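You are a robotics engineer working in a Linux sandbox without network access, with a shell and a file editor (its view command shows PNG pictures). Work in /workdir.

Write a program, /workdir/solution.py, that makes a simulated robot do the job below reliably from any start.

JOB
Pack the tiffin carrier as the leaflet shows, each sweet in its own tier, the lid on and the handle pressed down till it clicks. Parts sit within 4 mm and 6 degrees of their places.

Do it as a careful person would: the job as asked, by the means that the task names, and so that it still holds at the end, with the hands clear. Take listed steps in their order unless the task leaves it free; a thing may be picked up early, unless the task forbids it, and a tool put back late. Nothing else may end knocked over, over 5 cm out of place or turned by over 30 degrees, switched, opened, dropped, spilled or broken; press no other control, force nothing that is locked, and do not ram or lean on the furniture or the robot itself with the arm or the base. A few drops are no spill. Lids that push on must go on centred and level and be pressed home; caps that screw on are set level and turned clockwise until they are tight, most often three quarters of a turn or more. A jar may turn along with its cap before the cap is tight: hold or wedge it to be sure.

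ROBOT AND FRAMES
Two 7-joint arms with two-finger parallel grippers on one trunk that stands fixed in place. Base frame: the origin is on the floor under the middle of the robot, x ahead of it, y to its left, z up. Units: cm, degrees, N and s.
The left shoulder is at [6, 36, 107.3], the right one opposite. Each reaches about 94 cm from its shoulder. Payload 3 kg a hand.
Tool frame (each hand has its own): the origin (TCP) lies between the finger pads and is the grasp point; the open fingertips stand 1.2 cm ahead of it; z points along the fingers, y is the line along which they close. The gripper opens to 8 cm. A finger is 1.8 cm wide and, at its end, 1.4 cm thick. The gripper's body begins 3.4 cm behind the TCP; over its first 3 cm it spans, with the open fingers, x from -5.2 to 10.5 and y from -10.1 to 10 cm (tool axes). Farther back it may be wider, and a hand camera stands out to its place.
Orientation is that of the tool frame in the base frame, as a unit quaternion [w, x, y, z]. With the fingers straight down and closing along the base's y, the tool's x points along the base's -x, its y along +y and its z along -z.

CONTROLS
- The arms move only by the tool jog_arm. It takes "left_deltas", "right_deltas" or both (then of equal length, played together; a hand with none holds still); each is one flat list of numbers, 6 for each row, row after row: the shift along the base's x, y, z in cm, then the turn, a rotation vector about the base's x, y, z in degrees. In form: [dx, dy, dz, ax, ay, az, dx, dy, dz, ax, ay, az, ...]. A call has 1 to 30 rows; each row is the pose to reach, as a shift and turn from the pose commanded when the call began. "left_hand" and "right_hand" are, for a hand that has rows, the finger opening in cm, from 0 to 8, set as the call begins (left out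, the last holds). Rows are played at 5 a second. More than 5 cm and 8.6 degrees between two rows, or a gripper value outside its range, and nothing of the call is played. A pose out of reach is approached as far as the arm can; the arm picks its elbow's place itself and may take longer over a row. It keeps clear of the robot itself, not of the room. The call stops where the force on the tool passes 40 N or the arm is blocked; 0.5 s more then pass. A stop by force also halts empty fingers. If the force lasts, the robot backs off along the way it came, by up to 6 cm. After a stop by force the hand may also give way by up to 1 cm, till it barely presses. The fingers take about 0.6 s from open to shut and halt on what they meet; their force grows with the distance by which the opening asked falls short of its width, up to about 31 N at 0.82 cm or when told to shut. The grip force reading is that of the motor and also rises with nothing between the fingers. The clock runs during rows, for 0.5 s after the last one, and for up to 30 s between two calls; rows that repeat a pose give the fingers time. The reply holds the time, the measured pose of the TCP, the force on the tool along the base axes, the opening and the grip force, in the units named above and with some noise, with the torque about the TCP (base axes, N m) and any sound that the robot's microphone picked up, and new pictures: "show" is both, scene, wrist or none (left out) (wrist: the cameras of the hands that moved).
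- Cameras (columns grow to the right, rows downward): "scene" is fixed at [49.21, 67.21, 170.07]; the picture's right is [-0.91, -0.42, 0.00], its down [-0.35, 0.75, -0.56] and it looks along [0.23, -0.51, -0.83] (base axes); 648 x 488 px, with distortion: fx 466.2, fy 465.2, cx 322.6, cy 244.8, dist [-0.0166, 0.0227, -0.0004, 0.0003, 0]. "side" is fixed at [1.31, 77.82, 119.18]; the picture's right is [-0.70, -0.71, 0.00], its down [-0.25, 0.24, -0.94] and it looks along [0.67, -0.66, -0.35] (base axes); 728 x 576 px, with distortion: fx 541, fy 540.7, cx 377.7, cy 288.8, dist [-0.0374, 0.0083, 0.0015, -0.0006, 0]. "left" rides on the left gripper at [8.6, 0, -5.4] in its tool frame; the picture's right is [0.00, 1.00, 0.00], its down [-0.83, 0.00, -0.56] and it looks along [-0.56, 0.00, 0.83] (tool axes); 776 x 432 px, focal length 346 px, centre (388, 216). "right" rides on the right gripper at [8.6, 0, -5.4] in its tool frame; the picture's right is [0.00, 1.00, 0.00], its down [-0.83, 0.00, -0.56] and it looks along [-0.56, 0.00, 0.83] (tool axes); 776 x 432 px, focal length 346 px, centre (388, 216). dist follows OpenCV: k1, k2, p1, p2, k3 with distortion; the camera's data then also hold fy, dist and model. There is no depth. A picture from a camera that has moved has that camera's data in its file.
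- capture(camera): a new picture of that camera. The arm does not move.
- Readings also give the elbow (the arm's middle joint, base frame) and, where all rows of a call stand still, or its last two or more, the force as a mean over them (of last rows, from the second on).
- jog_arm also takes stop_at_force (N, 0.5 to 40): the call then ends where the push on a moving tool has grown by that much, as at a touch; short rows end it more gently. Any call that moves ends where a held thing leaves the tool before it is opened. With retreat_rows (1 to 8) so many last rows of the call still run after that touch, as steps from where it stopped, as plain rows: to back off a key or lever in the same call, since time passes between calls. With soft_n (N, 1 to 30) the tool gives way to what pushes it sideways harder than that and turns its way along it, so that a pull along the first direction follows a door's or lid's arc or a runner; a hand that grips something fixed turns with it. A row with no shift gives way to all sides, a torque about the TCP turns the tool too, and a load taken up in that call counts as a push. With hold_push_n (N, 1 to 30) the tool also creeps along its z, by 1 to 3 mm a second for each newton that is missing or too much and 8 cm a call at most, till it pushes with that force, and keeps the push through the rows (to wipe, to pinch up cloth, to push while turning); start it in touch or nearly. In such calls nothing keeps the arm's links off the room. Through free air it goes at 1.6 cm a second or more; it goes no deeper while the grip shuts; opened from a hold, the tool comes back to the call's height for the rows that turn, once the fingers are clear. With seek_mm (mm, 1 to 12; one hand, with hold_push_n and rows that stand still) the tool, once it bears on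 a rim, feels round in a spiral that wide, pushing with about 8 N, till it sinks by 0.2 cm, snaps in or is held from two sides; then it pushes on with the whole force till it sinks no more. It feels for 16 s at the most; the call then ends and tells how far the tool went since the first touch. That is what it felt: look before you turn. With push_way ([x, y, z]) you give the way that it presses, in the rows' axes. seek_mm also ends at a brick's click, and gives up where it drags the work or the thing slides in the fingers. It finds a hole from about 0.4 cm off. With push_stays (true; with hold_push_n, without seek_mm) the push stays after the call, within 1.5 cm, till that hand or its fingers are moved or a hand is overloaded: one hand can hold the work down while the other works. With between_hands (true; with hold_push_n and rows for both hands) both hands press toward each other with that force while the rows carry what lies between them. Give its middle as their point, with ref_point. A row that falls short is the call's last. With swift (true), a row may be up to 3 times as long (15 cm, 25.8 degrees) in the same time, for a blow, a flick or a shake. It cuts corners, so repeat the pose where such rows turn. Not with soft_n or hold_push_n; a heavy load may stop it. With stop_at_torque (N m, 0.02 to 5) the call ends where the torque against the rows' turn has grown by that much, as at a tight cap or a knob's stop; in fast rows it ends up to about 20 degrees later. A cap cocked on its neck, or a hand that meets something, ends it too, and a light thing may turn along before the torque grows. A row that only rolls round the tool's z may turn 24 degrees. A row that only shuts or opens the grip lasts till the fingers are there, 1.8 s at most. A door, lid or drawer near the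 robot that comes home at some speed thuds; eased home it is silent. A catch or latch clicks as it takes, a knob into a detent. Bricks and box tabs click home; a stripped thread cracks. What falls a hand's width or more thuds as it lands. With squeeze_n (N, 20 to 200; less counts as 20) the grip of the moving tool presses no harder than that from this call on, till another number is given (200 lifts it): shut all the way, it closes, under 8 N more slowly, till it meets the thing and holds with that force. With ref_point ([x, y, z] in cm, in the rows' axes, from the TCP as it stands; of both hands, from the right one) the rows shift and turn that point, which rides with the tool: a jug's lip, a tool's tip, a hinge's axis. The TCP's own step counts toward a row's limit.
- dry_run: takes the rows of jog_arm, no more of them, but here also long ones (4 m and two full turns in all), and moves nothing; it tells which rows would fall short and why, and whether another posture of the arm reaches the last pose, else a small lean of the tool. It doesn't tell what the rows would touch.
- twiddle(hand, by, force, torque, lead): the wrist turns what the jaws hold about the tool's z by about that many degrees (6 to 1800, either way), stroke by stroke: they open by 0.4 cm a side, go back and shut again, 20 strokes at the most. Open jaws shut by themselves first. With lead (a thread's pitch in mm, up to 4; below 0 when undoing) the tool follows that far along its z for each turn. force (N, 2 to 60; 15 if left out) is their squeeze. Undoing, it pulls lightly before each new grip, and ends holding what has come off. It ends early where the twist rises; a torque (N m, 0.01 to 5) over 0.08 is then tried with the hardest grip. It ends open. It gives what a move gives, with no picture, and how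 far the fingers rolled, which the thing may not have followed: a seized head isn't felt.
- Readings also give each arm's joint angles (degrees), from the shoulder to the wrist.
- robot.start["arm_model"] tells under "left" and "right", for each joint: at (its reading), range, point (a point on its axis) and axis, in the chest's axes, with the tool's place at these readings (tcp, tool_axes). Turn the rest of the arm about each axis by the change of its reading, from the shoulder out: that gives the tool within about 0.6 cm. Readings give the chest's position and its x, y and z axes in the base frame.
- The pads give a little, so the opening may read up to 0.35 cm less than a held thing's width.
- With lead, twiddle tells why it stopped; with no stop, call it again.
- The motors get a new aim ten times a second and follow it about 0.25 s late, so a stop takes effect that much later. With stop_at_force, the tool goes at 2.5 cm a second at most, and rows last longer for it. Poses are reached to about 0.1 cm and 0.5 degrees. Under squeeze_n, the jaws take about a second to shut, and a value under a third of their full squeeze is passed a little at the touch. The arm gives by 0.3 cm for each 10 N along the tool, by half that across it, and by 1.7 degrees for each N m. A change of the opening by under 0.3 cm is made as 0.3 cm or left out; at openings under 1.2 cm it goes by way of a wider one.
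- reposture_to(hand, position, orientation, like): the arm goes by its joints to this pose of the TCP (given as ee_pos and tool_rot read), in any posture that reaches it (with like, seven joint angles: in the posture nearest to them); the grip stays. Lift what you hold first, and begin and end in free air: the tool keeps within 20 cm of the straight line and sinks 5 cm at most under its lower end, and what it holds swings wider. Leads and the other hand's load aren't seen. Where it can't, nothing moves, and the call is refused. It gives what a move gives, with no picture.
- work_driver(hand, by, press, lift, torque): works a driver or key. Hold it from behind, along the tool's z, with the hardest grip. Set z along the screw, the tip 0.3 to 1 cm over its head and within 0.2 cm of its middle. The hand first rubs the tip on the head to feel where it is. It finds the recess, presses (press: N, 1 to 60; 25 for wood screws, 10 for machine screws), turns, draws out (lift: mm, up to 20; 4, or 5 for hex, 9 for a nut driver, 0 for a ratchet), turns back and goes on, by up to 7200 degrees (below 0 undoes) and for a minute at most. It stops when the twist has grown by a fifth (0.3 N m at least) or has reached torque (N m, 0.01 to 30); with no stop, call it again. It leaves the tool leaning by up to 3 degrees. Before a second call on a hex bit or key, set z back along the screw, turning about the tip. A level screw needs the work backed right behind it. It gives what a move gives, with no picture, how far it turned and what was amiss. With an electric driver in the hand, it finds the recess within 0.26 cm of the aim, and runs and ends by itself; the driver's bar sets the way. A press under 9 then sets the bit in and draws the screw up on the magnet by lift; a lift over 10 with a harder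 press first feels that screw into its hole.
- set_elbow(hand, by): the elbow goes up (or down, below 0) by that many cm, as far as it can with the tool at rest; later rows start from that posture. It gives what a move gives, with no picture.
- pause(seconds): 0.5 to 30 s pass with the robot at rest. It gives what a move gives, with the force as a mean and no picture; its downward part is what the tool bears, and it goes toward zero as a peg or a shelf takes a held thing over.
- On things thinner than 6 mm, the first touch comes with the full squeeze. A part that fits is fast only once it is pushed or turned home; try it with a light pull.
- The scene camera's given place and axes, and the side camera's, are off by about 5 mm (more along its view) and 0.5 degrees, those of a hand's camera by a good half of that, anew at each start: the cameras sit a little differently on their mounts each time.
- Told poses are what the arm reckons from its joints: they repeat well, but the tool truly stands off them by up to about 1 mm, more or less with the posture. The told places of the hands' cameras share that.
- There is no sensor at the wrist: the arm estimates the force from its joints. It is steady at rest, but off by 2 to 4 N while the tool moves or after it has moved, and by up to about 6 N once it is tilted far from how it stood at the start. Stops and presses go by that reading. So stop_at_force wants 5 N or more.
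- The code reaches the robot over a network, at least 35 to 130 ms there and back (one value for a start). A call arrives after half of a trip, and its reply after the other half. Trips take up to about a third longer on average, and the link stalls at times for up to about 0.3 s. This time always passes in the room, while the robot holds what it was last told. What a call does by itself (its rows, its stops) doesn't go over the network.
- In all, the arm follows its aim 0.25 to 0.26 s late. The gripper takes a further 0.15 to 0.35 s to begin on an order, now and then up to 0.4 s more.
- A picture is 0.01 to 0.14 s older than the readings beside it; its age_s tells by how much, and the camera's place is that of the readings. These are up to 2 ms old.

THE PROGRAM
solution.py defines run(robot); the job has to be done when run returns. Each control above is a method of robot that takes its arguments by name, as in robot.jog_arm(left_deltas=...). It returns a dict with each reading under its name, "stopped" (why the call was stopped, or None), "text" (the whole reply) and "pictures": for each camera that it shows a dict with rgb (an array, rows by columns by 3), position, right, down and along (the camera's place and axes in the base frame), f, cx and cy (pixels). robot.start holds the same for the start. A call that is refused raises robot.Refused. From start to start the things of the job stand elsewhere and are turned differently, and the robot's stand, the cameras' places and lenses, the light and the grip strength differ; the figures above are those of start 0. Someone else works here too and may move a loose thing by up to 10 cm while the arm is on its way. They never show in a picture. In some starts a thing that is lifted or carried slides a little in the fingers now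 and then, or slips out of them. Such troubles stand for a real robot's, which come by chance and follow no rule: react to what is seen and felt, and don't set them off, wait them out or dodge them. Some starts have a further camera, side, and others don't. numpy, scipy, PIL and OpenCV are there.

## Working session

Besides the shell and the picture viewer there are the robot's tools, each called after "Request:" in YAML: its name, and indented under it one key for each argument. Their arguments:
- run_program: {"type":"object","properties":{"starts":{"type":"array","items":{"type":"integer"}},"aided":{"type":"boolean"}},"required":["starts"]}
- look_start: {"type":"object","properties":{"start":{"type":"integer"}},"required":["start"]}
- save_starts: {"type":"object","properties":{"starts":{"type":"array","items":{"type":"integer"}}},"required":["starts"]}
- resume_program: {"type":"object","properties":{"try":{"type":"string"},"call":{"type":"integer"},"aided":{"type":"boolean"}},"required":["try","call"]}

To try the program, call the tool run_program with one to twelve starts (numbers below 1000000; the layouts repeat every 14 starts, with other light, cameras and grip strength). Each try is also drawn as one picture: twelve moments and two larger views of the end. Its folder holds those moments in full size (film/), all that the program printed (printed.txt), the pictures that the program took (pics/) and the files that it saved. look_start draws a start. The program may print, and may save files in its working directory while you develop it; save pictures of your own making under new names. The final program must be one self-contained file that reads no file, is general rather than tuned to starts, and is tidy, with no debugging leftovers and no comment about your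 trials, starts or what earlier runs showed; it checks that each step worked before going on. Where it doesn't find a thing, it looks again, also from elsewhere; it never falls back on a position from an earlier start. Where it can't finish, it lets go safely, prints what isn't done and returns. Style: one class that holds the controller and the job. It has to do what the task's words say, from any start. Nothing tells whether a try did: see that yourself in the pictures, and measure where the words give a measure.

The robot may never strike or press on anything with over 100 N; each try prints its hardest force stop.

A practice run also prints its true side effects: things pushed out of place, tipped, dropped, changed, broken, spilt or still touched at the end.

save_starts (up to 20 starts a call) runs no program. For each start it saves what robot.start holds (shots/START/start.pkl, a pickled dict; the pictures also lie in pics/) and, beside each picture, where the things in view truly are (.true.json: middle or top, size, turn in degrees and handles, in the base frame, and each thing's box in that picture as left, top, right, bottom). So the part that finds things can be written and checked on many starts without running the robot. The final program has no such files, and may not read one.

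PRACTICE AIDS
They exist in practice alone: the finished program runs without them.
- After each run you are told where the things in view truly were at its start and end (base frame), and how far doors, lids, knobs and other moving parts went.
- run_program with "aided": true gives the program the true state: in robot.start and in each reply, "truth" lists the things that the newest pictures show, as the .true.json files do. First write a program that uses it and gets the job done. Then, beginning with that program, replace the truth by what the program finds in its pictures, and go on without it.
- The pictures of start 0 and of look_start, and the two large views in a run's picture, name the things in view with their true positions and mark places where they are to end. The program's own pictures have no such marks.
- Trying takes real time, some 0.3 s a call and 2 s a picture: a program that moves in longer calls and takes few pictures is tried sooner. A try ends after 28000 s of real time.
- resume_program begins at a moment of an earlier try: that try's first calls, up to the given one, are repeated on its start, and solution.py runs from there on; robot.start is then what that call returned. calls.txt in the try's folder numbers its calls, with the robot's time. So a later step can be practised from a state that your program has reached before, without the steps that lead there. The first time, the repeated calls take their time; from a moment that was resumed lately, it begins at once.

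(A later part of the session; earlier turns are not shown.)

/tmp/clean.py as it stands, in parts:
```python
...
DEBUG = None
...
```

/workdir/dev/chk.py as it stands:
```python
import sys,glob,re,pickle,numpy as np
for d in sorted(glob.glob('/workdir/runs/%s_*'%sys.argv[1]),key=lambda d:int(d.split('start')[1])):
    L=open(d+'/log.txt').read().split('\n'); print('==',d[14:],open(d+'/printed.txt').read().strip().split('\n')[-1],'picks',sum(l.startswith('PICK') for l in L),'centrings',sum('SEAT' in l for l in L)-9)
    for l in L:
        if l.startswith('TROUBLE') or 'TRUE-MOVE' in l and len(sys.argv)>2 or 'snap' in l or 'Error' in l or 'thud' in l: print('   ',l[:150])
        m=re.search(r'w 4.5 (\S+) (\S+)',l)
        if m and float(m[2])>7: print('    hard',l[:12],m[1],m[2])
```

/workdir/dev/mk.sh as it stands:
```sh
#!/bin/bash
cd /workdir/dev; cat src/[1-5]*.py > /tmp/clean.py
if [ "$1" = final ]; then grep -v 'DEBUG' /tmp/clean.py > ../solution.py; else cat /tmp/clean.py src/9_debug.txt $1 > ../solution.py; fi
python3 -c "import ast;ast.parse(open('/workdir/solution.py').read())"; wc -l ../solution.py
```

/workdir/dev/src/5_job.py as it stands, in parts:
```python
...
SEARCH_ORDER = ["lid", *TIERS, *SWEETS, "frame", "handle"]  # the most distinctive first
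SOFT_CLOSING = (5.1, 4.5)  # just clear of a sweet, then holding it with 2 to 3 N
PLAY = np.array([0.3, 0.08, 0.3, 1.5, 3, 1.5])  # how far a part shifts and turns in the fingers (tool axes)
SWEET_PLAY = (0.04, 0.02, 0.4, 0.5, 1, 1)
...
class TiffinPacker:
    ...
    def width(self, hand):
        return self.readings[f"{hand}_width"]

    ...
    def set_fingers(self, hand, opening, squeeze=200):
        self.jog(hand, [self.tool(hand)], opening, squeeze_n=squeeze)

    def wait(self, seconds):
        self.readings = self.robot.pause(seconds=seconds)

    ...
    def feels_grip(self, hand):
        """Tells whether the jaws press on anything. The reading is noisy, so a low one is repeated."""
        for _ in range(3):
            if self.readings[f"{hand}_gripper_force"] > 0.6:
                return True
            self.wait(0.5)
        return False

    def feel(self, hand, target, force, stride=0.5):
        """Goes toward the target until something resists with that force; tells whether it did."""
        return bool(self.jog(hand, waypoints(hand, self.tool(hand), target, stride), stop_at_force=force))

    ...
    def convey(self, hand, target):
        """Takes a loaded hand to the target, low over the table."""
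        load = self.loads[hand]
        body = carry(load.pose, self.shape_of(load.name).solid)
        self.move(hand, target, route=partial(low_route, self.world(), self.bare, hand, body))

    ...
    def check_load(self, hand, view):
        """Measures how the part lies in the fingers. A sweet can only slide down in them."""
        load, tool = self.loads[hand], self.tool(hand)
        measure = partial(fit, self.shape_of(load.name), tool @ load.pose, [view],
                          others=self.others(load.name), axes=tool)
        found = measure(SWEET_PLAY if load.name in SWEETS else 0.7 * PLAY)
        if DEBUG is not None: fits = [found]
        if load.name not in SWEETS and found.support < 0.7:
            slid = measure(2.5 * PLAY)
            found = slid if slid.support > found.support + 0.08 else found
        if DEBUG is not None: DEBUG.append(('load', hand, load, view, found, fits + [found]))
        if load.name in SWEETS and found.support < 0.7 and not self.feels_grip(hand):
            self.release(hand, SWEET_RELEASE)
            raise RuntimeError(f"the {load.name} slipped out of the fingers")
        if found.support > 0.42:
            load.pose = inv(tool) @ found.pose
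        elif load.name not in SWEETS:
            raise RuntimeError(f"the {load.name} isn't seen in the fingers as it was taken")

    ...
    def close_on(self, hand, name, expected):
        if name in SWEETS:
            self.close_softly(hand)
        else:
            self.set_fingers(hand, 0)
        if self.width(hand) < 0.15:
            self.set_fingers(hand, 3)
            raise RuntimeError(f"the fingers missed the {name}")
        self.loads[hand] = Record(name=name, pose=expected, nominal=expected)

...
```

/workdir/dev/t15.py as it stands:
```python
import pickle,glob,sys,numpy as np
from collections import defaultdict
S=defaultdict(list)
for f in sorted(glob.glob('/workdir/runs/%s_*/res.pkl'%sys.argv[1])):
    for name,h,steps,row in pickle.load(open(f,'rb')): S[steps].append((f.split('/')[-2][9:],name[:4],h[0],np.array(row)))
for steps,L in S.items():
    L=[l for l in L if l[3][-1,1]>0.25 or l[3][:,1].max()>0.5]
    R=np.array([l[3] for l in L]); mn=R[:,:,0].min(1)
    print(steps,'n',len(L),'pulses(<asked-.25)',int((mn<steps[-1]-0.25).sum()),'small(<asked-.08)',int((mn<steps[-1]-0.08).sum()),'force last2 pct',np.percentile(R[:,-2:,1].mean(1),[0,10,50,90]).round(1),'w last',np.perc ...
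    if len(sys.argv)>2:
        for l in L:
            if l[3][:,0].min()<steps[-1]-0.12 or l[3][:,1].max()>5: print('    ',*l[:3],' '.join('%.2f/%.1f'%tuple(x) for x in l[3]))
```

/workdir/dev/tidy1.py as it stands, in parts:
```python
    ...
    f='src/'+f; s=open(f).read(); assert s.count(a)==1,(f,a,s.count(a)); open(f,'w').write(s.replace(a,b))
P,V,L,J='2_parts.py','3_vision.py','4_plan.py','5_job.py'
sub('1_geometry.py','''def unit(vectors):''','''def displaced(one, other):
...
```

```bash
cd /workdir/dev; cp keep_final.py ../solution.py; python3 t15.py 034; python3 t15.py 034 v | grep -E ' [3]\.[0-9]+/| 4\.[012][0-9]/|^\(' | cut -c1-90
```

```text
(20, 6.6, 4.62) n 178 pulses(<asked-.25) 16 small(<asked-.08) 68 force last2 pct [0.  0.8 1.5 2.4] w last [4.44 4.48 4.6  4.66 4.72]
(20, 6.6, 4.57) n 190 pulses(<asked-.25) 16 small(<asked-.08) 86 force last2 pct [0.  1.  1.8 2.6] w last [3.98 4.44 4.51 4.6  4.69]
(20, 6.6, 4.52) n 95 pulses(<asked-.25) 16 small(<asked-.08) 37 force last2 pct [0.7 1.2 2.  3.3] w last [3.85 4.41 4.48 4.56 4.6 ]
(20, 7.4, 4.6) n 97 pulses(<asked-.25) 6 small(<asked-.08) 29 force last2 pct [0.  0.7 1.5 2.4] w last [3.92 4.48 4.59 4.65 4.79]
(20, 5.8, 4.62) n 96 pulses(<asked-.25) 3 small(<asked-.08) 23 force last2 pct [0.  0.8 1.5 2.5] w last [4.44 4.48 4.58 4.65 4.71]
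(20, 6.6, 4.62) n 178 pulses(<asked-.25) 16 small(<asked-.08) 68 force last2 pct [0.  0.8 
     36 palm l 6.54/0.2 4.23/23.5 4.69/1.9 4.62/1.9
     36 palm l 6.58/0.0 3.95/12.3 4.69/1.6 4.62/0.1
     36 cott r 6.65/0.1 3.99/13.7 4.65/1.2 4.65/1.1
     58 cott l 6.57/0.1 3.91/11.3 4.71/3.1 4.71/3.1
     58 cott l 6.57/0.1 3.91/12.5 4.71/3.0 4.71/3.9
     58 cott l 6.61/0.0 3.91/9.8 4.64/0.9 4.64/1.0
     63 palm l 6.55/0.0 4.00/11.1 4.68/1.1 4.65/0.9
     63 palm l 6.58/0.0 4.00/11.3 4.68/2.0 4.68/1.5
     63 palm l 6.61/0.1 3.98/11.1 4.65/1.6 4.65/1.1
     63 palm l 6.58/0.0 4.00/11.0 4.68/1.1 4.65/0.0
     63 cott l 6.64/0.1 4.03/11.4 4.68/1.4 4.65/1.3
     63 cott l 6.58/0.0 4.00/11.2 4.65/1.9 4.65/1.3
     63 cott l 6.58/0.0 4.00/10.9 4.65/0.9 4.65/0.6
     63 coco r 6.61/0.1 3.98/9.8 4.65/1.5 4.65/1.7
     63 coco r 6.58/0.0 4.23/16.2 4.65/1.3 4.65/1.2
(20, 6.6, 4.57) n 190 pulses(<asked-.25) 16 small(<asked-.08) 86 force last2 pct [0.  1.  
     36 palm l 6.61/0.1 3.92/12.8 4.55/1.9 4.55/1.2
     58 cott l 6.57/0.0 3.88/12.7 4.64/3.2 4.60/3.1
     63 palm l 6.58/0.1 4.45/26.1 4.62/1.7 3.98/11.8
     63 palm l 6.64/0.0 3.95/10.8 4.59/0.9 4.59/0.9
     63 palm l 6.58/0.0 3.98/11.5 4.62/1.8 4.59/1.4
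     63 palm l 6.61/0.0 3.98/11.7 4.59/7.3 4.59/0.5
     63 cott l 6.55/0.1 4.00/12.6 4.62/2.0 4.62/1.5
     63 cott l 6.64/0.0 3.95/11.9 4.62/1.9 4.62/1.4
     63 cott l 6.61/0.0 3.98/12.0 4.54/0.2 4.59/1.3
     63 cott l 6.61/0.0 3.98/12.4 4.59/1.6 4.59/0.9
     63 cott l 6.58/0.0 3.98/12.0 4.59/1.6 4.59/1.1
     63 cott l 6.64/0.0 3.98/11.5 4.65/0.8 4.59/3.2
     63 cott l 6.64/0.1 3.98/11.3 4.59/1.9 4.59/0.1
     63 coco r 6.55/0.0 3.92/11.3 4.59/1.4 4.59/1.9
     63 coco r 6.61/0.1 3.92/9.8 4.59/1.9 4.59/1.4
(20, 6.6, 4.52) n 95 pulses(<asked-.25) 16 small(<asked-.08) 37 force last2 pct [0.7 1.2 2
     36 palm l 6.58/0.0 3.92/14.0 4.58/1.4 3.85/11.5
     36 cott r 6.61/0.0 3.88/13.4 4.48/7.5 4.48/0.2
     36 cott r 6.61/0.1 3.88/12.8 4.58/1.4 3.85/10.8
     36 coco r 6.61/0.0 3.92/15.9 4.55/1.7 4.55/1.5
     36 coco r 6.58/0.0 3.81/11.3 4.51/2.1 4.51/0.9
     36 coco r 6.61/0.0 4.58/0.1 3.92/15.8 4.51/1.5
     63 palm l 6.58/0.1 3.92/11.0 4.56/1.0 4.54/1.3
     63 palm l 6.58/0.1 3.92/11.3 4.59/2.9 4.54/1.6
     63 palm l 6.58/0.0 3.92/11.1 4.56/1.3 4.56/2.5
     63 palm l 6.58/0.1 3.92/11.4 4.51/1.0 4.56/2.2
     63 cott l 6.58/0.0 3.95/12.3 4.56/1.4 4.56/1.3
     63 cott l 6.61/0.0 3.95/12.6 4.59/2.0 4.48/0.0
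     63 cott l 6.64/0.0 3.98/12.4 4.48/0.2 4.54/1.9
     63 cott l 6.61/0.0 3.98/13.0 4.51/1.1 4.54/0.5
     63 cott l 6.61/0.1 4.48/4.4 4.65/2.4 3.95/11.7
     63 coco r 6.58/0.1 3.92/11.7 4.56/1.5 4.54/1.7
(20, 7.4, 4.6) n 97 pulses(<asked-.25) 6 small(<asked-.08) 29 force last2 pct [0.  0.7 1.5
     36 palm l 7.46/0.0 4.51/29.3 4.65/0.8 3.92/11.0
     36 palm l 7.42/0.0 3.92/12.7 4.65/1.7 4.62/0.0
     36 coco r 7.38/0.0 3.95/11.9 4.62/1.0 4.62/0.5
     58 palm r 7.41/0.1 3.88/11.3 4.60/2.4 4.60/1.9
     58 cott l 7.41/0.1 3.91/11.1 4.67/3.3 4.67/3.4
     63 coco r 7.36/0.1 4.06/13.1 4.70/1.7 4.62/1.2
(20, 5.8, 4.62) n 96 pulses(<asked-.25) 3 small(<asked-.08) 23 force last2 pct [0.  0.8 1.
     36 cott r 5.74/0.1 4.06/16.7 4.65/0.0 4.65/0.7
     63 coco r 5.82/0.1 3.95/9.7 4.65/1.2 4.62/1.2
     63 coco r 5.85/0.2 4.14/15.9 4.62/1.9 4.62/1.5
```

```bash
cd /workdir; cat > solution.py <<'EOF'
def run(robot):
    h='left'
    f=lambda r:(r.get('time_s'),r.get(h+'_width'),r.get(h+'_gripper_force'))
    print(f(robot.jog_arm(left_deltas=[0]*6,left_hand=5.1,squeeze_n=20)))
    print(f(robot.jog_arm(left_deltas=[0]*6,right_deltas=[0,0,2,0,0,0],left_hand=4.5,squeeze_n=20)))
    for _ in range(5): print(f(robot.pause(seconds=0.5)))
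    print(f(robot.jog_arm(left_deltas=[0]*6,left_hand=6.6)))
EOF
```

```text
(no output)
```

Request:
resume_program:
  try: "026_start58"
  call: 228

```text
start 58: the program ran to its end; ended at 358 s after 8 calls; force stops 0; side effects: pinto sweet white broken; picture: runs/035_start58/film.png
truly, at the start (base frame, cm): tiffin frame middle [82.5, 24.8, 80.7], turned 26.0 degrees; green tiffin tier middle [81.2, 59.3, 74.6], turned 71.0 degrees; palm cake middle [71.2, -18.1, 73.6], turned 16.0 degrees; yellow tiffin tier middle [71.4, 41.3, 74.6], turned 168.0 degrees; cotton cake middle [65.0, 20.9, 74.4], turned -179.0 degrees; blue tiffin tier middle [83.7, 5.9, 74.6], turned -31.0 degrees; coconut custard middle [58.9, -1.8, 73.6], turned -68.0 degrees; tiffin lid middle [63.7, 63.3, 73.8], turned -72.0 degrees; tiffin handle middle [90.3, -14.6, 73.3], turned 140.0 degrees; sweets board middle [65.9, 10.1, 72.4], turned -76.0 degrees
truly, at the end (base frame, cm): tiffin frame middle [82.5, 24.7, 80.7], turned 25.0 degrees; green tiffin tier middle [82.5, 24.7, 74.9], turned 25.0 degrees; yellow tiffin tier middle [82.5, 24.7, 79.7], turned -155.0 degrees; blue tiffin tier middle [82.6, 24.6, 84.5], turned 25.0 degrees; coconut custard middle [58.9, -1.8, 73.6], turned -68.0 degrees; tiffin lid middle [63.7, 63.3, 73.8], turned -72.0 degrees; tiffin handle middle [90.3, -14.6, 73.3], turned 140.0 degrees; sweets board middle [65.9, 10.1, 72.4], turned -76.0 degrees
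(349.5, 5.09, 0.0)
(350.8, 4.37, 34.0)
(352.0, 4.56, 2.0)
(353.1, 3.76, 11.0)
(354.3, 4.48, 1.0)
(355.4, 4.48, 1.6)
(356.6, 4.48, 0.8)
(357.8, 6.57, 0.0)
```

```bash
cd /workdir; cat > solution.py <<'EOF'
def run(robot):
    h='left'
    f=lambda r:(r.get('time_s'),r.get(h+'_width'),r.get(h+'_gripper_force'))
    for w in (5.1,4.58): print(f(robot.jog_arm(left_deltas=[0]*6,left_hand=w,squeeze_n=20)))
    for _ in range(4): print(f(robot.pause(seconds=0.5)))
    print(f(robot.jog_arm(left_deltas=[0]*6,left_hand=6.6)))
EOF
```

```text
(no output)
```

Request:
resume_program:
  try: "026_start58"
  call: 228

```text
start 58: the program ran to its end; ended at 357 s after 7 calls; force stops 0; side effects: none; picture: runs/036_start58/film.png
truly, at the start (base frame, cm): tiffin frame middle [82.5, 24.8, 80.7], turned 26.0 degrees; green tiffin tier middle [81.2, 59.3, 74.6], turned 71.0 degrees; palm cake middle [71.2, -18.1, 73.6], turned 16.0 degrees; yellow tiffin tier middle [71.4, 41.3, 74.6], turned 168.0 degrees; cotton cake middle [65.0, 20.9, 74.4], turned -179.0 degrees; blue tiffin tier middle [83.7, 5.9, 74.6], turned -31.0 degrees; coconut custard middle [58.9, -1.8, 73.6], turned -68.0 degrees; tiffin lid middle [63.7, 63.3, 73.8], turned -72.0 degrees; tiffin handle middle [90.3, -14.6, 73.3], turned 140.0 degrees; sweets board middle [65.9, 10.1, 72.4], turned -76.0 degrees
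truly, at the end (base frame, cm): tiffin frame middle [82.5, 24.7, 80.7], turned 25.0 degrees; green tiffin tier middle [82.5, 24.7, 74.9], turned 25.0 degrees; yellow tiffin tier middle [82.5, 24.7, 79.7], turned -155.0 degrees; blue tiffin tier middle [82.6, 24.6, 84.5], turned 25.0 degrees; coconut custard middle [58.9, -1.8, 73.6], turned -68.0 degrees; tiffin lid middle [63.7, 63.3, 73.8], turned -72.0 degrees; tiffin handle middle [90.3, -14.6, 73.3], turned 140.0 degrees; sweets board middle [65.9, 10.1, 72.4], turned -76.0 degrees
(349.5, 5.09, 0.0)
(351.1, 4.56, 2.2)
(352.2, 4.56, 2.8)
(353.4, 4.56, 2.3)
(354.5, 4.56, 2.1)
(355.6, 4.56, 2.3)
(356.9, 6.57, 0.0)
```

```bash
cd /workdir; cp dev/keep_final.py solution.py
```

```text
(no output)
```

```bash
cd /workdir/dev; python3 - <<'EOF'
def sub(f,a,b):
    f='src/'+f; s=open(f).read(); assert s.count(a)==1,(f,a,s.count(a)); open(f,'w').write(s.replace(a,b))
J='5_job.py'
sub(J,'''SOFT_CLOSING = (5.1, 4.5)  # just clear of a sweet, then holding it with 2 to 3 N
''','''SOFT_OPENINGS = (4.6, 4.5, 4.4)  # one of them holds a sweet with about 2 N
''')
s=open('src/'+J).read()
a=s.index('    def wait(self, seconds):'); b=s.index('    def feel(self, hand, target')
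s=s[:a]+'''    def grip_forces(self, hand):
        """Three readings of the grip force, which is noisy, once the jaws have come to rest."""
        widths, forces = [], []
        while len(widths) < 3 or len(widths) < 7 and np.ptp(widths[-3:]) > 0.1:
            self.readings = self.robot.pause(seconds=0.5)
            widths.append(self.width(hand))
            forces.append(self.readings[f"{hand}_gripper_force"])
        return forces[-3:]

    def close_softly(self, hand, name):
        """Closes on a sweet no further than it takes to hold it. The jaws make no small steps, so they
        open again before they close a little more."""
        wide = self.width(hand)
        for opening in SOFT_OPENINGS:
            self.set_fingers(hand, opening, squeeze=20)
            if DEBUG is not None: DEBUG.append(('note', '   closed', opening, self.width(hand)))
            if np.mean(self.grip_forces(hand)) > 1.1:
                return
            self.set_fingers(hand, wide)
        raise RuntimeError(f"the fingers missed the {name}")

'''+s[b:]
open('src/'+J,'w').write(s)
sub(J,'''found.support < 0.7 and not self.feels_grip(hand):''','''found.support < 0.7 and max(self.grip_forces(hand)) < 0.5:''')
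sub(J,'''            self.close_softly(hand)
        else:''','''            self.close_softly(hand, name)
        else:''')
sub(J,'''        self.close_softly(hand)
        for step''','''        self.close_softly(hand, name)
        for step''')
EOF
grep -n 'self.wait\|feels_grip' src/*; python3 - <<'EOF'
s=open('/workdir/dev/src/9_debug.txt').read()
if 'def grip_forces' not in s:
    s=s.replace("    def convey(s,hand,target):","    def grip_forces(s,hand):\n        f=super().grip_forces(hand); log('   forces c%d'%s.robot.calls,s.width(hand),f); return f\n    def convey(s,hand,target):")
    open('/workdir/dev/src/9_debug.txt','w').write(s)
EOF
./mk.sh
```

```text
1481 ../solution.py
```

Request:
run_program:
  starts: [58,63,55,53,68,69,70,71]
  aided: true

```text
start 58: the program ran to its end; ended at 511 s after 357 calls; force stops 0; side effects: none; picture: runs/037_start58/film.png
truly, at the start (base frame, cm): tiffin frame middle [82.5, 24.8, 80.7], turned 26.0 degrees; green tiffin tier middle [81.2, 59.3, 74.6], turned 71.0 degrees; palm cake middle [71.2, -18.1, 73.6], turned 16.0 degrees; yellow tiffin tier middle [71.4, 41.3, 74.6], turned 168.0 degrees; cotton cake middle [65.0, 20.9, 74.4], turned -179.0 degrees; blue tiffin tier middle [83.7, 5.9, 74.6], turned -31.0 degrees; coconut custard middle [58.9, -1.8, 73.6], turned -68.0 degrees; tiffin lid middle [63.7, 63.3, 73.8], turned -72.0 degrees; tiffin handle middle [90.3, -14.6, 73.3], turned 140.0 degrees; sweets board middle [65.9, 10.1, 72.4], turned -76.0 degrees
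truly, at the end (base frame, cm): tiffin frame middle [82.5, 24.8, 80.7], turned 26.0 degrees; green tiffin tier middle [82.5, 24.9, 74.9], turned 26.0 degrees; palm cake middle [82.5, 24.9, 74.5], turned 40.0 degrees; yellow tiffin tier middle [82.4, 24.9, 79.7], turned -154.0 degrees; cotton cake middle [82.4, 24.9, 79.3], turned -153.0 degrees; blue tiffin tier middle [82.5, 24.8, 84.5], turned 26.0 degrees; coconut custard middle [82.5, 24.8, 84.1], turned -44.0 degrees; tiffin lid middle [82.5, 24.9, 88.3], turned -106.0 degrees; tiffin handle middle [82.5, 24.8, 91.5], turned 26.0 degrees
The carrier is packed and its handle has clicked.
MB 277 t 511.0 calls 357 packed 9

start 63: the program ran to its end; ended at 541 s after 365 calls; force stops 0; side effects: none; picture: runs/037_start63/film.png
truly, at the start (base frame, cm): tiffin frame middle [83.4, 18.8, 80.7], turned -110.0 degrees; green tiffin tier middle [85.2, 37.1, 74.6], turned 20.0 degrees; palm cake middle [63.1, 5.2, 73.6], turned -22.0 degrees; yellow tiffin tier middle [66.2, 29.1, 74.6], turned -68.0 degrees; cotton cake middle [71.6, 13.2, 73.6], turned 92.0 degrees; blue tiffin tier middle [87.0, -2.4, 74.6], turned -89.0 degrees; coconut custard middle [65.2, -10.0, 74.4], turned -42.0 degrees; tiffin lid middle [70.0, 55.9, 73.8], turned 119.0 degrees; tiffin handle middle [90.1, -20.8, 73.3], turned 1.0 degrees; sweets board middle [68.7, -12.4, 72.4], turned -79.0 degrees
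truly, at the end (base frame, cm): tiffin frame middle [73.2, 69.9, 80.7], turned -91.0 degrees; green tiffin tier middle [73.2, 69.9, 74.9], turned 89.0 degrees; palm cake middle [73.2, 70.0, 74.5], turned 66.0 degrees; yellow tiffin tier middle [73.1, 69.9, 79.7], turned -91.0 degrees; cotton cake middle [73.0, 70.0, 79.3], turned 138.0 degrees; blue tiffin tier middle [73.2, 69.9, 84.5], turned -91.0 degrees; coconut custard middle [73.1, 69.9, 84.1], turned -42.0 degrees; tiffin lid middle [73.1, 69.8, 88.3], turned 59.0 degrees; tiffin handle middle [73.2, 69.9, 91.5], turned -91.0 degrees
The carrier is packed and its handle has clicked.
MB 276 t 540.5 calls 365 packed 9

start 55: the program ran to its end; ended at 507 s after 364 calls; force stops 0; side effects: none; picture: runs/037_start55/film.png
truly, at the start (base frame, cm): tiffin frame middle [78.6, 12.2, 80.7], turned 47.0 degrees; green tiffin tier middle [82.8, 31.8, 74.6], turned -144.0 degrees; palm cake middle [58.3, -25.1, 74.0], turned 174.0 degrees; yellow tiffin tier middle [64.1, 32.8, 74.6], turned -112.0 degrees; cotton cake middle [64.4, 0.7, 73.6], turned 74.0 degrees; blue tiffin tier middle [77.7, -11.4, 74.6], turned -108.0 degrees; coconut custard middle [62.3, 11.5, 73.6], turned -7.0 degrees; tiffin lid middle [83.5, 54.7, 73.8], turned -96.0 degrees; tiffin handle middle [91.1, -30.9, 73.3], turned 140.0 degrees; sweets board middle [64.5, -15.0, 72.4], turned -90.0 degrees
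truly, at the end (base frame, cm): tiffin frame middle [78.6, 12.1, 80.7], turned 48.0 degrees; green tiffin tier middle [78.7, 12.1, 74.9], turned -132.0 degrees; palm cake middle [78.8, 12.1, 74.5], turned -108.0 degrees; yellow tiffin tier middle [78.7, 12.1, 79.7], turned -132.0 degrees; cotton cake middle [78.7, 12.1, 79.3], turned 77.0 degrees; blue tiffin tier middle [78.7, 12.2, 84.5], turned -132.0 degrees; coconut custard middle [78.6, 12.1, 84.1], turned -78.0 degrees; tiffin lid middle [78.7, 12.1, 88.3], turned -153.0 degrees; tiffin handle middle [78.6, 12.1, 91.5], turned -132.0 degrees
Trouble: the green tier isn't where it was.
The carrier is packed and its handle has clicked.
MB 279 t 507.1 calls 364 packed 9

start 53: the program ran to its end; ended at 613 s after 429 calls; force stops 0; side effects: none; picture: runs/037_start53/film.png
truly, at the start (base frame, cm): tiffin frame middle [75.6, 15.6, 80.7], turned -82.0 degrees; green tiffin tier middle [90.4, 23.9, 74.6], turned -93.0 degrees; palm cake middle [61.1, 2.8, 74.1], turned -87.0 degrees; yellow tiffin tier middle [67.6, 33.6, 74.6], turned 13.0 degrees; cotton cake middle [63.7, 18.6, 73.6], turned -6.0 degrees; blue tiffin tier middle [78.7, -9.1, 74.6], turned 177.0 degrees; coconut custard middle [77.0, 1.6, 73.6], turned 81.0 degrees; tiffin lid middle [77.7, 52.9, 73.8], turned -75.0 degrees; tiffin handle middle [76.9, -27.9, 73.3], turned 116.0 degrees; sweets board middle [64.5, -10.0, 72.4], turned -90.0 degrees
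truly, at the end (base frame, cm): tiffin frame middle [65.0, 68.8, 80.7], turned -91.0 degrees; green tiffin tier middle [64.9, 68.9, 74.9], turned -91.0 degrees; palm cake middle [64.9, 68.9, 74.5], turned 47.0 degrees; yellow tiffin tier middle [64.9, 68.8, 79.7], turned -91.0 degrees; cotton cake middle [64.9, 68.8, 79.3], turned 9.0 degrees; blue tiffin tier middle [64.9, 68.8, 84.5], turned 89.0 degrees; coconut custard middle [64.9, 68.9, 84.1], turned 51.0 degrees; tiffin lid middle [64.9, 68.8, 88.3], turned -47.0 degrees; tiffin handle middle [65.0, 68.8, 91.5], turned -91.0 degrees
Trouble: the blue tier doesn't go down all the way.
The carrier is packed and its handle has clicked.
MB 280 t 613.1 calls 429 packed 9

start 68: the program ran to its end; ended at 637 s after 460 calls; force stops 0; side effects: none; picture: runs/037_start68/film.png
truly, at the start (base frame, cm): tiffin frame middle [65.0, 27.8, 80.7], turned -30.0 degrees; green tiffin tier middle [91.7, 30.4, 74.6], turned -87.0 degrees; palm cake middle [68.6, -33.7, 73.6], turned -34.0 degrees; yellow tiffin tier middle [63.3, 5.8, 74.6], turned -85.0 degrees; cotton cake middle [78.5, 13.0, 73.6], turned -46.0 degrees; blue tiffin tier middle [88.3, -8.4, 74.6], turned -24.0 degrees; coconut custard middle [70.5, -16.6, 74.2], turned -49.0 degrees; tiffin lid middle [76.6, 52.1, 73.8], turned -150.0 degrees; tiffin handle middle [84.0, -25.5, 73.3], turned -22.0 degrees; sweets board middle [65.4, -14.9, 72.4], turned -90.0 degrees
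truly, at the end (base frame, cm): tiffin frame middle [65.0, 27.8, 80.7], turned -29.0 degrees; green tiffin tier middle [65.0, 27.8, 74.9], turned 151.0 degrees; palm cake middle [65.1, 27.8, 74.5], turned -93.0 degrees; yellow tiffin tier middle [64.9, 27.8, 79.7], turned -29.0 degrees; cotton cake middle [65.0, 27.8, 79.3], turned 11.0 degrees; blue tiffin tier middle [64.9, 27.8, 84.5], turned -29.0 degrees; coconut custard middle [65.0, 27.8, 84.1], turned -14.0 degrees; tiffin lid middle [64.9, 27.8, 88.3], turned -164.0 degrees; tiffin handle middle [65.0, 27.8, 91.5], turned -29.0 degrees
The carrier is packed and its handle has clicked.
MB 272 t 637.2 calls 460 packed 9

start 69: the program ran to its end; ended at 508 s after 351 calls; force stops 0; side effects: none; picture: runs/037_start69/film.png
truly, at the start (base frame, cm): tiffin frame middle [78.6, 12.2, 80.7], turned 47.0 degrees; green tiffin tier middle [82.8, 31.8, 74.6], turned -144.0 degrees; palm cake middle [58.3, -25.1, 74.0], turned 174.0 degrees; yellow tiffin tier middle [64.1, 32.8, 74.6], turned -112.0 degrees; cotton cake middle [64.4, 0.7, 73.6], turned 74.0 degrees; blue tiffin tier middle [77.7, -11.4, 74.6], turned -108.0 degrees; coconut custard middle [62.3, 11.5, 73.6], turned -7.0 degrees; tiffin lid middle [83.5, 54.7, 73.8], turned -96.0 degrees; tiffin handle middle [91.1, -30.9, 73.3], turned 140.0 degrees; sweets board middle [64.5, -15.0, 72.4], turned -90.0 degrees
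truly, at the end (base frame, cm): tiffin frame middle [78.6, 12.2, 80.7], turned 48.0 degrees; green tiffin tier middle [78.6, 12.2, 74.9], turned -132.0 degrees; palm cake middle [78.6, 12.2, 74.5], turned -137.0 degrees; yellow tiffin tier middle [78.6, 12.3, 79.7], turned -132.0 degrees; cotton cake middle [78.5, 12.2, 79.3], turned 77.0 degrees; blue tiffin tier middle [78.6, 12.3, 84.5], turned -132.0 degrees; coconut custard middle [78.5, 12.3, 84.1], turned -64.0 degrees; tiffin lid middle [78.5, 12.3, 88.3], turned -138.0 degrees; tiffin handle middle [78.6, 12.2, 91.5], turned -132.0 degrees
The carrier is packed and its handle has clicked.
MB 274 t 507.7 calls 351 packed 9

start 70: the program ran to its end; ended at 460 s after 336 calls; force stops 0; side effects: none; picture: runs/037_start70/film.png
truly, at the start (base frame, cm): tiffin frame middle [76.3, 3.9, 80.7], turned -92.0 degrees; green tiffin tier middle [88.2, 30.6, 74.6], turned -96.0 degrees; palm cake middle [61.5, -35.6, 73.6], turned 131.0 degrees; yellow tiffin tier middle [69.9, 22.8, 74.6], turned -180.0 degrees; cotton cake middle [61.1, -12.4, 74.4], turned 113.0 degrees; blue tiffin tier middle [81.3, -14.1, 74.6], turned -152.0 degrees; coconut custard middle [60.8, -21.0, 74.4], turned 173.0 degrees; tiffin lid middle [72.7, 51.1, 73.8], turned -52.0 degrees; tiffin handle middle [81.3, -33.6, 73.3], turned -150.0 degrees; sweets board middle [63.6, -18.4, 72.4], turned -104.0 degrees
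truly, at the end (base frame, cm): tiffin frame middle [71.0, 3.2, 80.7], turned -91.0 degrees; green tiffin tier middle [71.0, 3.2, 74.9], turned 89.0 degrees; palm cake middle [70.9, 3.1, 74.5], turned 145.0 degrees; yellow tiffin tier middle [71.1, 3.2, 79.7], turned -90.0 degrees; cotton cake middle [71.2, 3.3, 79.3], turned 97.0 degrees; blue tiffin tier middle [71.1, 3.3, 84.5], turned -91.0 degrees; coconut custard middle [71.2, 3.2, 84.1], turned 96.0 degrees; tiffin lid middle [71.1, 3.3, 88.3], turned -82.0 degrees; tiffin handle middle [71.0, 3.2, 91.5], turned -90.0 degrees
The carrier is packed and its handle has clicked.
MB 277 t 460.3 calls 336 packed 9

start 71: the program ran to its end; ended at 557 s after 389 calls; force stops 0; side effects: none; picture: runs/037_start71/film.png
truly, at the start (base frame, cm): tiffin frame middle [71.6, 10.5, 80.7], turned 84.0 degrees; green tiffin tier middle [84.0, 28.2, 74.6], turned -108.0 degrees; palm cake middle [62.9, -25.4, 74.1], turned 52.0 degrees; yellow tiffin tier middle [64.8, 41.8, 74.6], turned -78.0 degrees; cotton cake middle [61.8, -14.0, 74.4], turned 171.0 degrees; blue tiffin tier middle [85.4, -3.4, 74.6], turned -86.0 degrees; coconut custard middle [66.4, 25.8, 73.6], turned 72.0 degrees; tiffin lid middle [82.1, 48.7, 73.8], turned 146.0 degrees; tiffin handle middle [78.5, -21.3, 73.3], turned 161.0 degrees; sweets board middle [62.4, -12.6, 72.4], turned -84.0 degrees
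truly, at the end (base frame, cm): tiffin frame middle [68.0, 8.0, 80.7], turned 90.0 degrees; green tiffin tier middle [67.9, 8.0, 74.9], turned 91.0 degrees; palm cake middle [67.9, 8.1, 74.5], turned 83.0 degrees; yellow tiffin tier middle [67.9, 8.0, 79.7], turned -90.0 degrees; cotton cake middle [67.9, 8.0, 79.3], turned -135.0 degrees; blue tiffin tier middle [67.9, 8.0, 84.5], turned -89.0 degrees; coconut custard middle [67.8, 7.9, 84.1], turned 23.0 degrees; tiffin lid middle [67.9, 7.9, 88.3], turned 116.0 degrees; tiffin handle middle [68.0, 8.0, 91.5], turned -90.0 degrees
Trouble: the coconut custard slipped out of the fingers.
Trouble: the lid slipped out of the fingers.
The carrier is packed and its handle has clicked.
MB 273 t 556.8 calls 389 packed 9
```

```bash
cd /workdir/dev; ./mk.sh final; python3 chk.py 037; cat ../runs/037_*/log.txt | grep -E 'closed|forces' | sed 's/   closed/\nC/; s/   forces c[0-9]*//' | paste -sd' ' | sed 's/  */ /g; s/, /,/g' | fold -w 200
```

```text
1400 ../solution.py
== 037_start53 MB 280 t 613.1 calls 429 packed 9 picks 10 centrings 2
    TROUBLE c262 the blue tier doesn't go down all the way
       c424 t606 l [65.05, 68.87, 96.48] F [1.1, 0.3, 2.3] w None 0.0 33.7 stopped in row 8 (left hand): the force on th snap
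== 037_start55 MB 279 t 507.1 calls 364 packed 9 picks 10 centrings 0
    TROUBLE c24 the green tier isn't where it was
       c359 t499 l [78.63, 12.04, 96.46] F [1.9, 0.9, 4.0] w None 0.0 26.7 stopped in row 9 (left hand): the force on th snap
== 037_start58 MB 277 t 511.0 calls 357 packed 9 picks 9 centrings 0
       c351 t502 l [82.57, 24.92, 96.52] F [-0.8, 0.6, 4.0] w None 0.0 33.2 stopped in row 11 (left hand): the force on t snap
== 037_start63 MB 276 t 540.5 calls 365 packed 9 picks 9 centrings 1
       c360 t533 l [73.13, 69.93, 96.35] F [-1.2, -0.1, 1.0] w None 0.0 24.1 stopped in row 8 (left hand): the force on th snap
== 037_start68 MB 272 t 637.2 calls 460 packed 9 picks 12 centrings 2
       c454 t629 l [65.07, 27.88, 96.41] F [-0.7, 2.5, 5.1] w None 0.0 26.5 stopped in row 8 (left hand): the force on th snap
== 037_start69 MB 274 t 507.7 calls 351 packed 9 picks 9 centrings 0
       c345 t498 l [78.62, 12.15, 96.54] F [0.5, -1.1, 3.1] w None 0.0 28.5 stopped in row 9 (left hand): the force on th snap
== 037_start70 MB 277 t 460.3 calls 336 packed 9 picks 9 centrings 0
       c330 t452 l [71.12, 3.09, 96.45] F [0.3, 0.3, 1.6] w None 0.0 32.2 stopped in row 9 (left hand): the force on th snap
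== 037_start71 MB 273 t 556.8 calls 389 packed 9 picks 11 centrings 1
    TROUBLE c239 the coconut custard slipped out of the fingers
    TROUBLE c298 the lid slipped out of the fingers
       c384 t550 l [67.82, 7.79, 96.54] F [0.4, -0.5, 0.6] w None 0.0 36.3 stopped in row 9 (left hand): the force on th snap
 C 4.6 4.64 4.64 [2.3,2.6,2.2] 4.64 [1.8,2.5,2.2] 4.64 [2.0,1.8,1.6] 4.64 [2.4,3.1,2.7] C 4.6 4.64 4.64 [1.8,2.0,1.7] C 4.6 4.67 4.64 [2.1,2.1,2.4] C 4.6 4.67 4.64 [1.9,2.4,1.8] C 4.6 4.67 4.67 [3.1,3
.4,2.9] C 4.6 4.56 4.55 [2.8,3.1,2.7] 4.55 [2.2,2.6,2.5] 4.55 [2.6,1.6,2.5] C 4.6 4.58 4.59 [2.2,2.1,2.4] 4.58 [2.1,1.9,2.5] 4.59 [2.5,1.9,2.4] 4.59 [2.0,1.8,2.0] C 4.6 4.55 4.55 [2.8,2.5,2.1] C 4.6 4
.62 4.61 [3.2,3.4,3.1] C 4.6 4.64 4.64 [1.2,1.0,1.3] 4.64 [1.3,0.9,1.4] C 4.6 4.64 4.64 [1.3,1.2,1.1] 4.64 [0.5,1.2,1.5] C 4.6 4.64 4.64 [1.4,1.6,1.0] 4.64 [0.6,1.3,1.2] C 4.6 4.64 4.64 [2.3,1.9,1.9] 
4.64 [1.6,1.9,1.6] 4.64 [1.7,1.7,1.2] 4.64 [1.8,1.7,1.3] C 4.6 4.59 4.56 [3.5,3.4,2.9] C 4.6 4.45 4.45 [2.3,2.3,2.1] C 4.6 4.59 4.59 [0.8,0.7,1.2] C 4.5 4.37 4.37 [1.7,2.4,3.0] C 4.6 4.48 4.48 [2.3,2.
7,2.7] 4.48 [2.6,2.2,2.9] 4.48 [2.0,2.9,2.7] 4.48 [2.4,1.9,2.8] C 4.6 4.45 4.44 [3.1,3.0,3.2] 4.44 [3.2,2.5,3.1] C 4.6 4.45 4.42 [2.8,2.5,2.8] 4.42 [2.9,2.5,2.8] 4.42 [3.2,3.3,3.1] 4.42 [2.9,3.4,3.2] 
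C 4.6 4.52 4.52 [1.9,1.8,2.1] C 4.6 4.47 4.47 [2.1,2.3,2.7] C 4.6 4.54 4.54 [2.1,2.1,1.9] C 4.6 4.47 4.44 [3.9,4.0,4.2] 4.44 [3.9,3.9,3.8] C 4.6 4.45 4.42 [3.9,3.7,4.3] 4.42 [3.9,4.0,3.1] C 4.6 4.67 4
.67 [2.6,2.4,2.4] 4.67 [2.6,2.5,2.5] C 4.6 4.62 4.62 [2.2,2.6,2.3] 4.62 [2.5,2.4,2.9] 4.62 [2.3,2.4,2.3] C 4.6 4.6 4.6 [2.1,2.5,2.7] C 4.6 4.58 4.58 [2.1,2.4,1.7] 4.58 [2.4,1.6,1.8] 4.58 [2.3,2.1,1.9]
 4.58 [2.6,2.2,1.5] C 4.6 4.62 4.62 [2.0,1.6,2.0] 4.62 [1.6,1.8,1.7] C 4.6 4.62 4.62 [1.4,1.1,0.9] C 4.6 4.62 4.7 [2.4,3.5,3.6] 4.66 [2.4,2.3,2.5] C 4.6 4.62 4.62 [1.6,0.4,1.6] 4.62 [1.3,1.1,1.6] 4.62
 [0.5,1.3,1.2] 4.62 [1.3,1.1,1.2] C 4.6 4.6 4.6 [1.6,1.2,2.1] C 4.6 4.62 4.62 [1.4,1.6,1.8] C 4.6 4.64 4.64 [1.7,1.5,1.9] 4.6 [0.1,0.2,0.3] C 4.6 4.62 4.62 [1.4,1.2,1.8] 4.64 [2.6,2.0,2.3] 4.64 [2.7,2
.1,2.3]
```

```bash
cd /workdir; ls; ls runs | tail -20; wc -l solution.py; cd dev; ./mk.sh final; cd ..; md5sum solution.py; python -c "import ast;ast.parse(open('solution.py').read())"; grep -n DEBUG solution.py | head
```

```text
dev
pics
runs
shots
solution.py
start0
031_start32
031_start36
031_start58
032_start58
033_start32
033_start36
033_start58
034_start36
034_start58
034_start63
035_start58
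036_start58
037_start53
037_start55
037_start58
037_start63
037_start68
037_start69
037_start70
037_start71
1400 solution.py
1400 ../solution.py
d4ec50873cea9e1d48ffc5b2142468a1  solution.py
```

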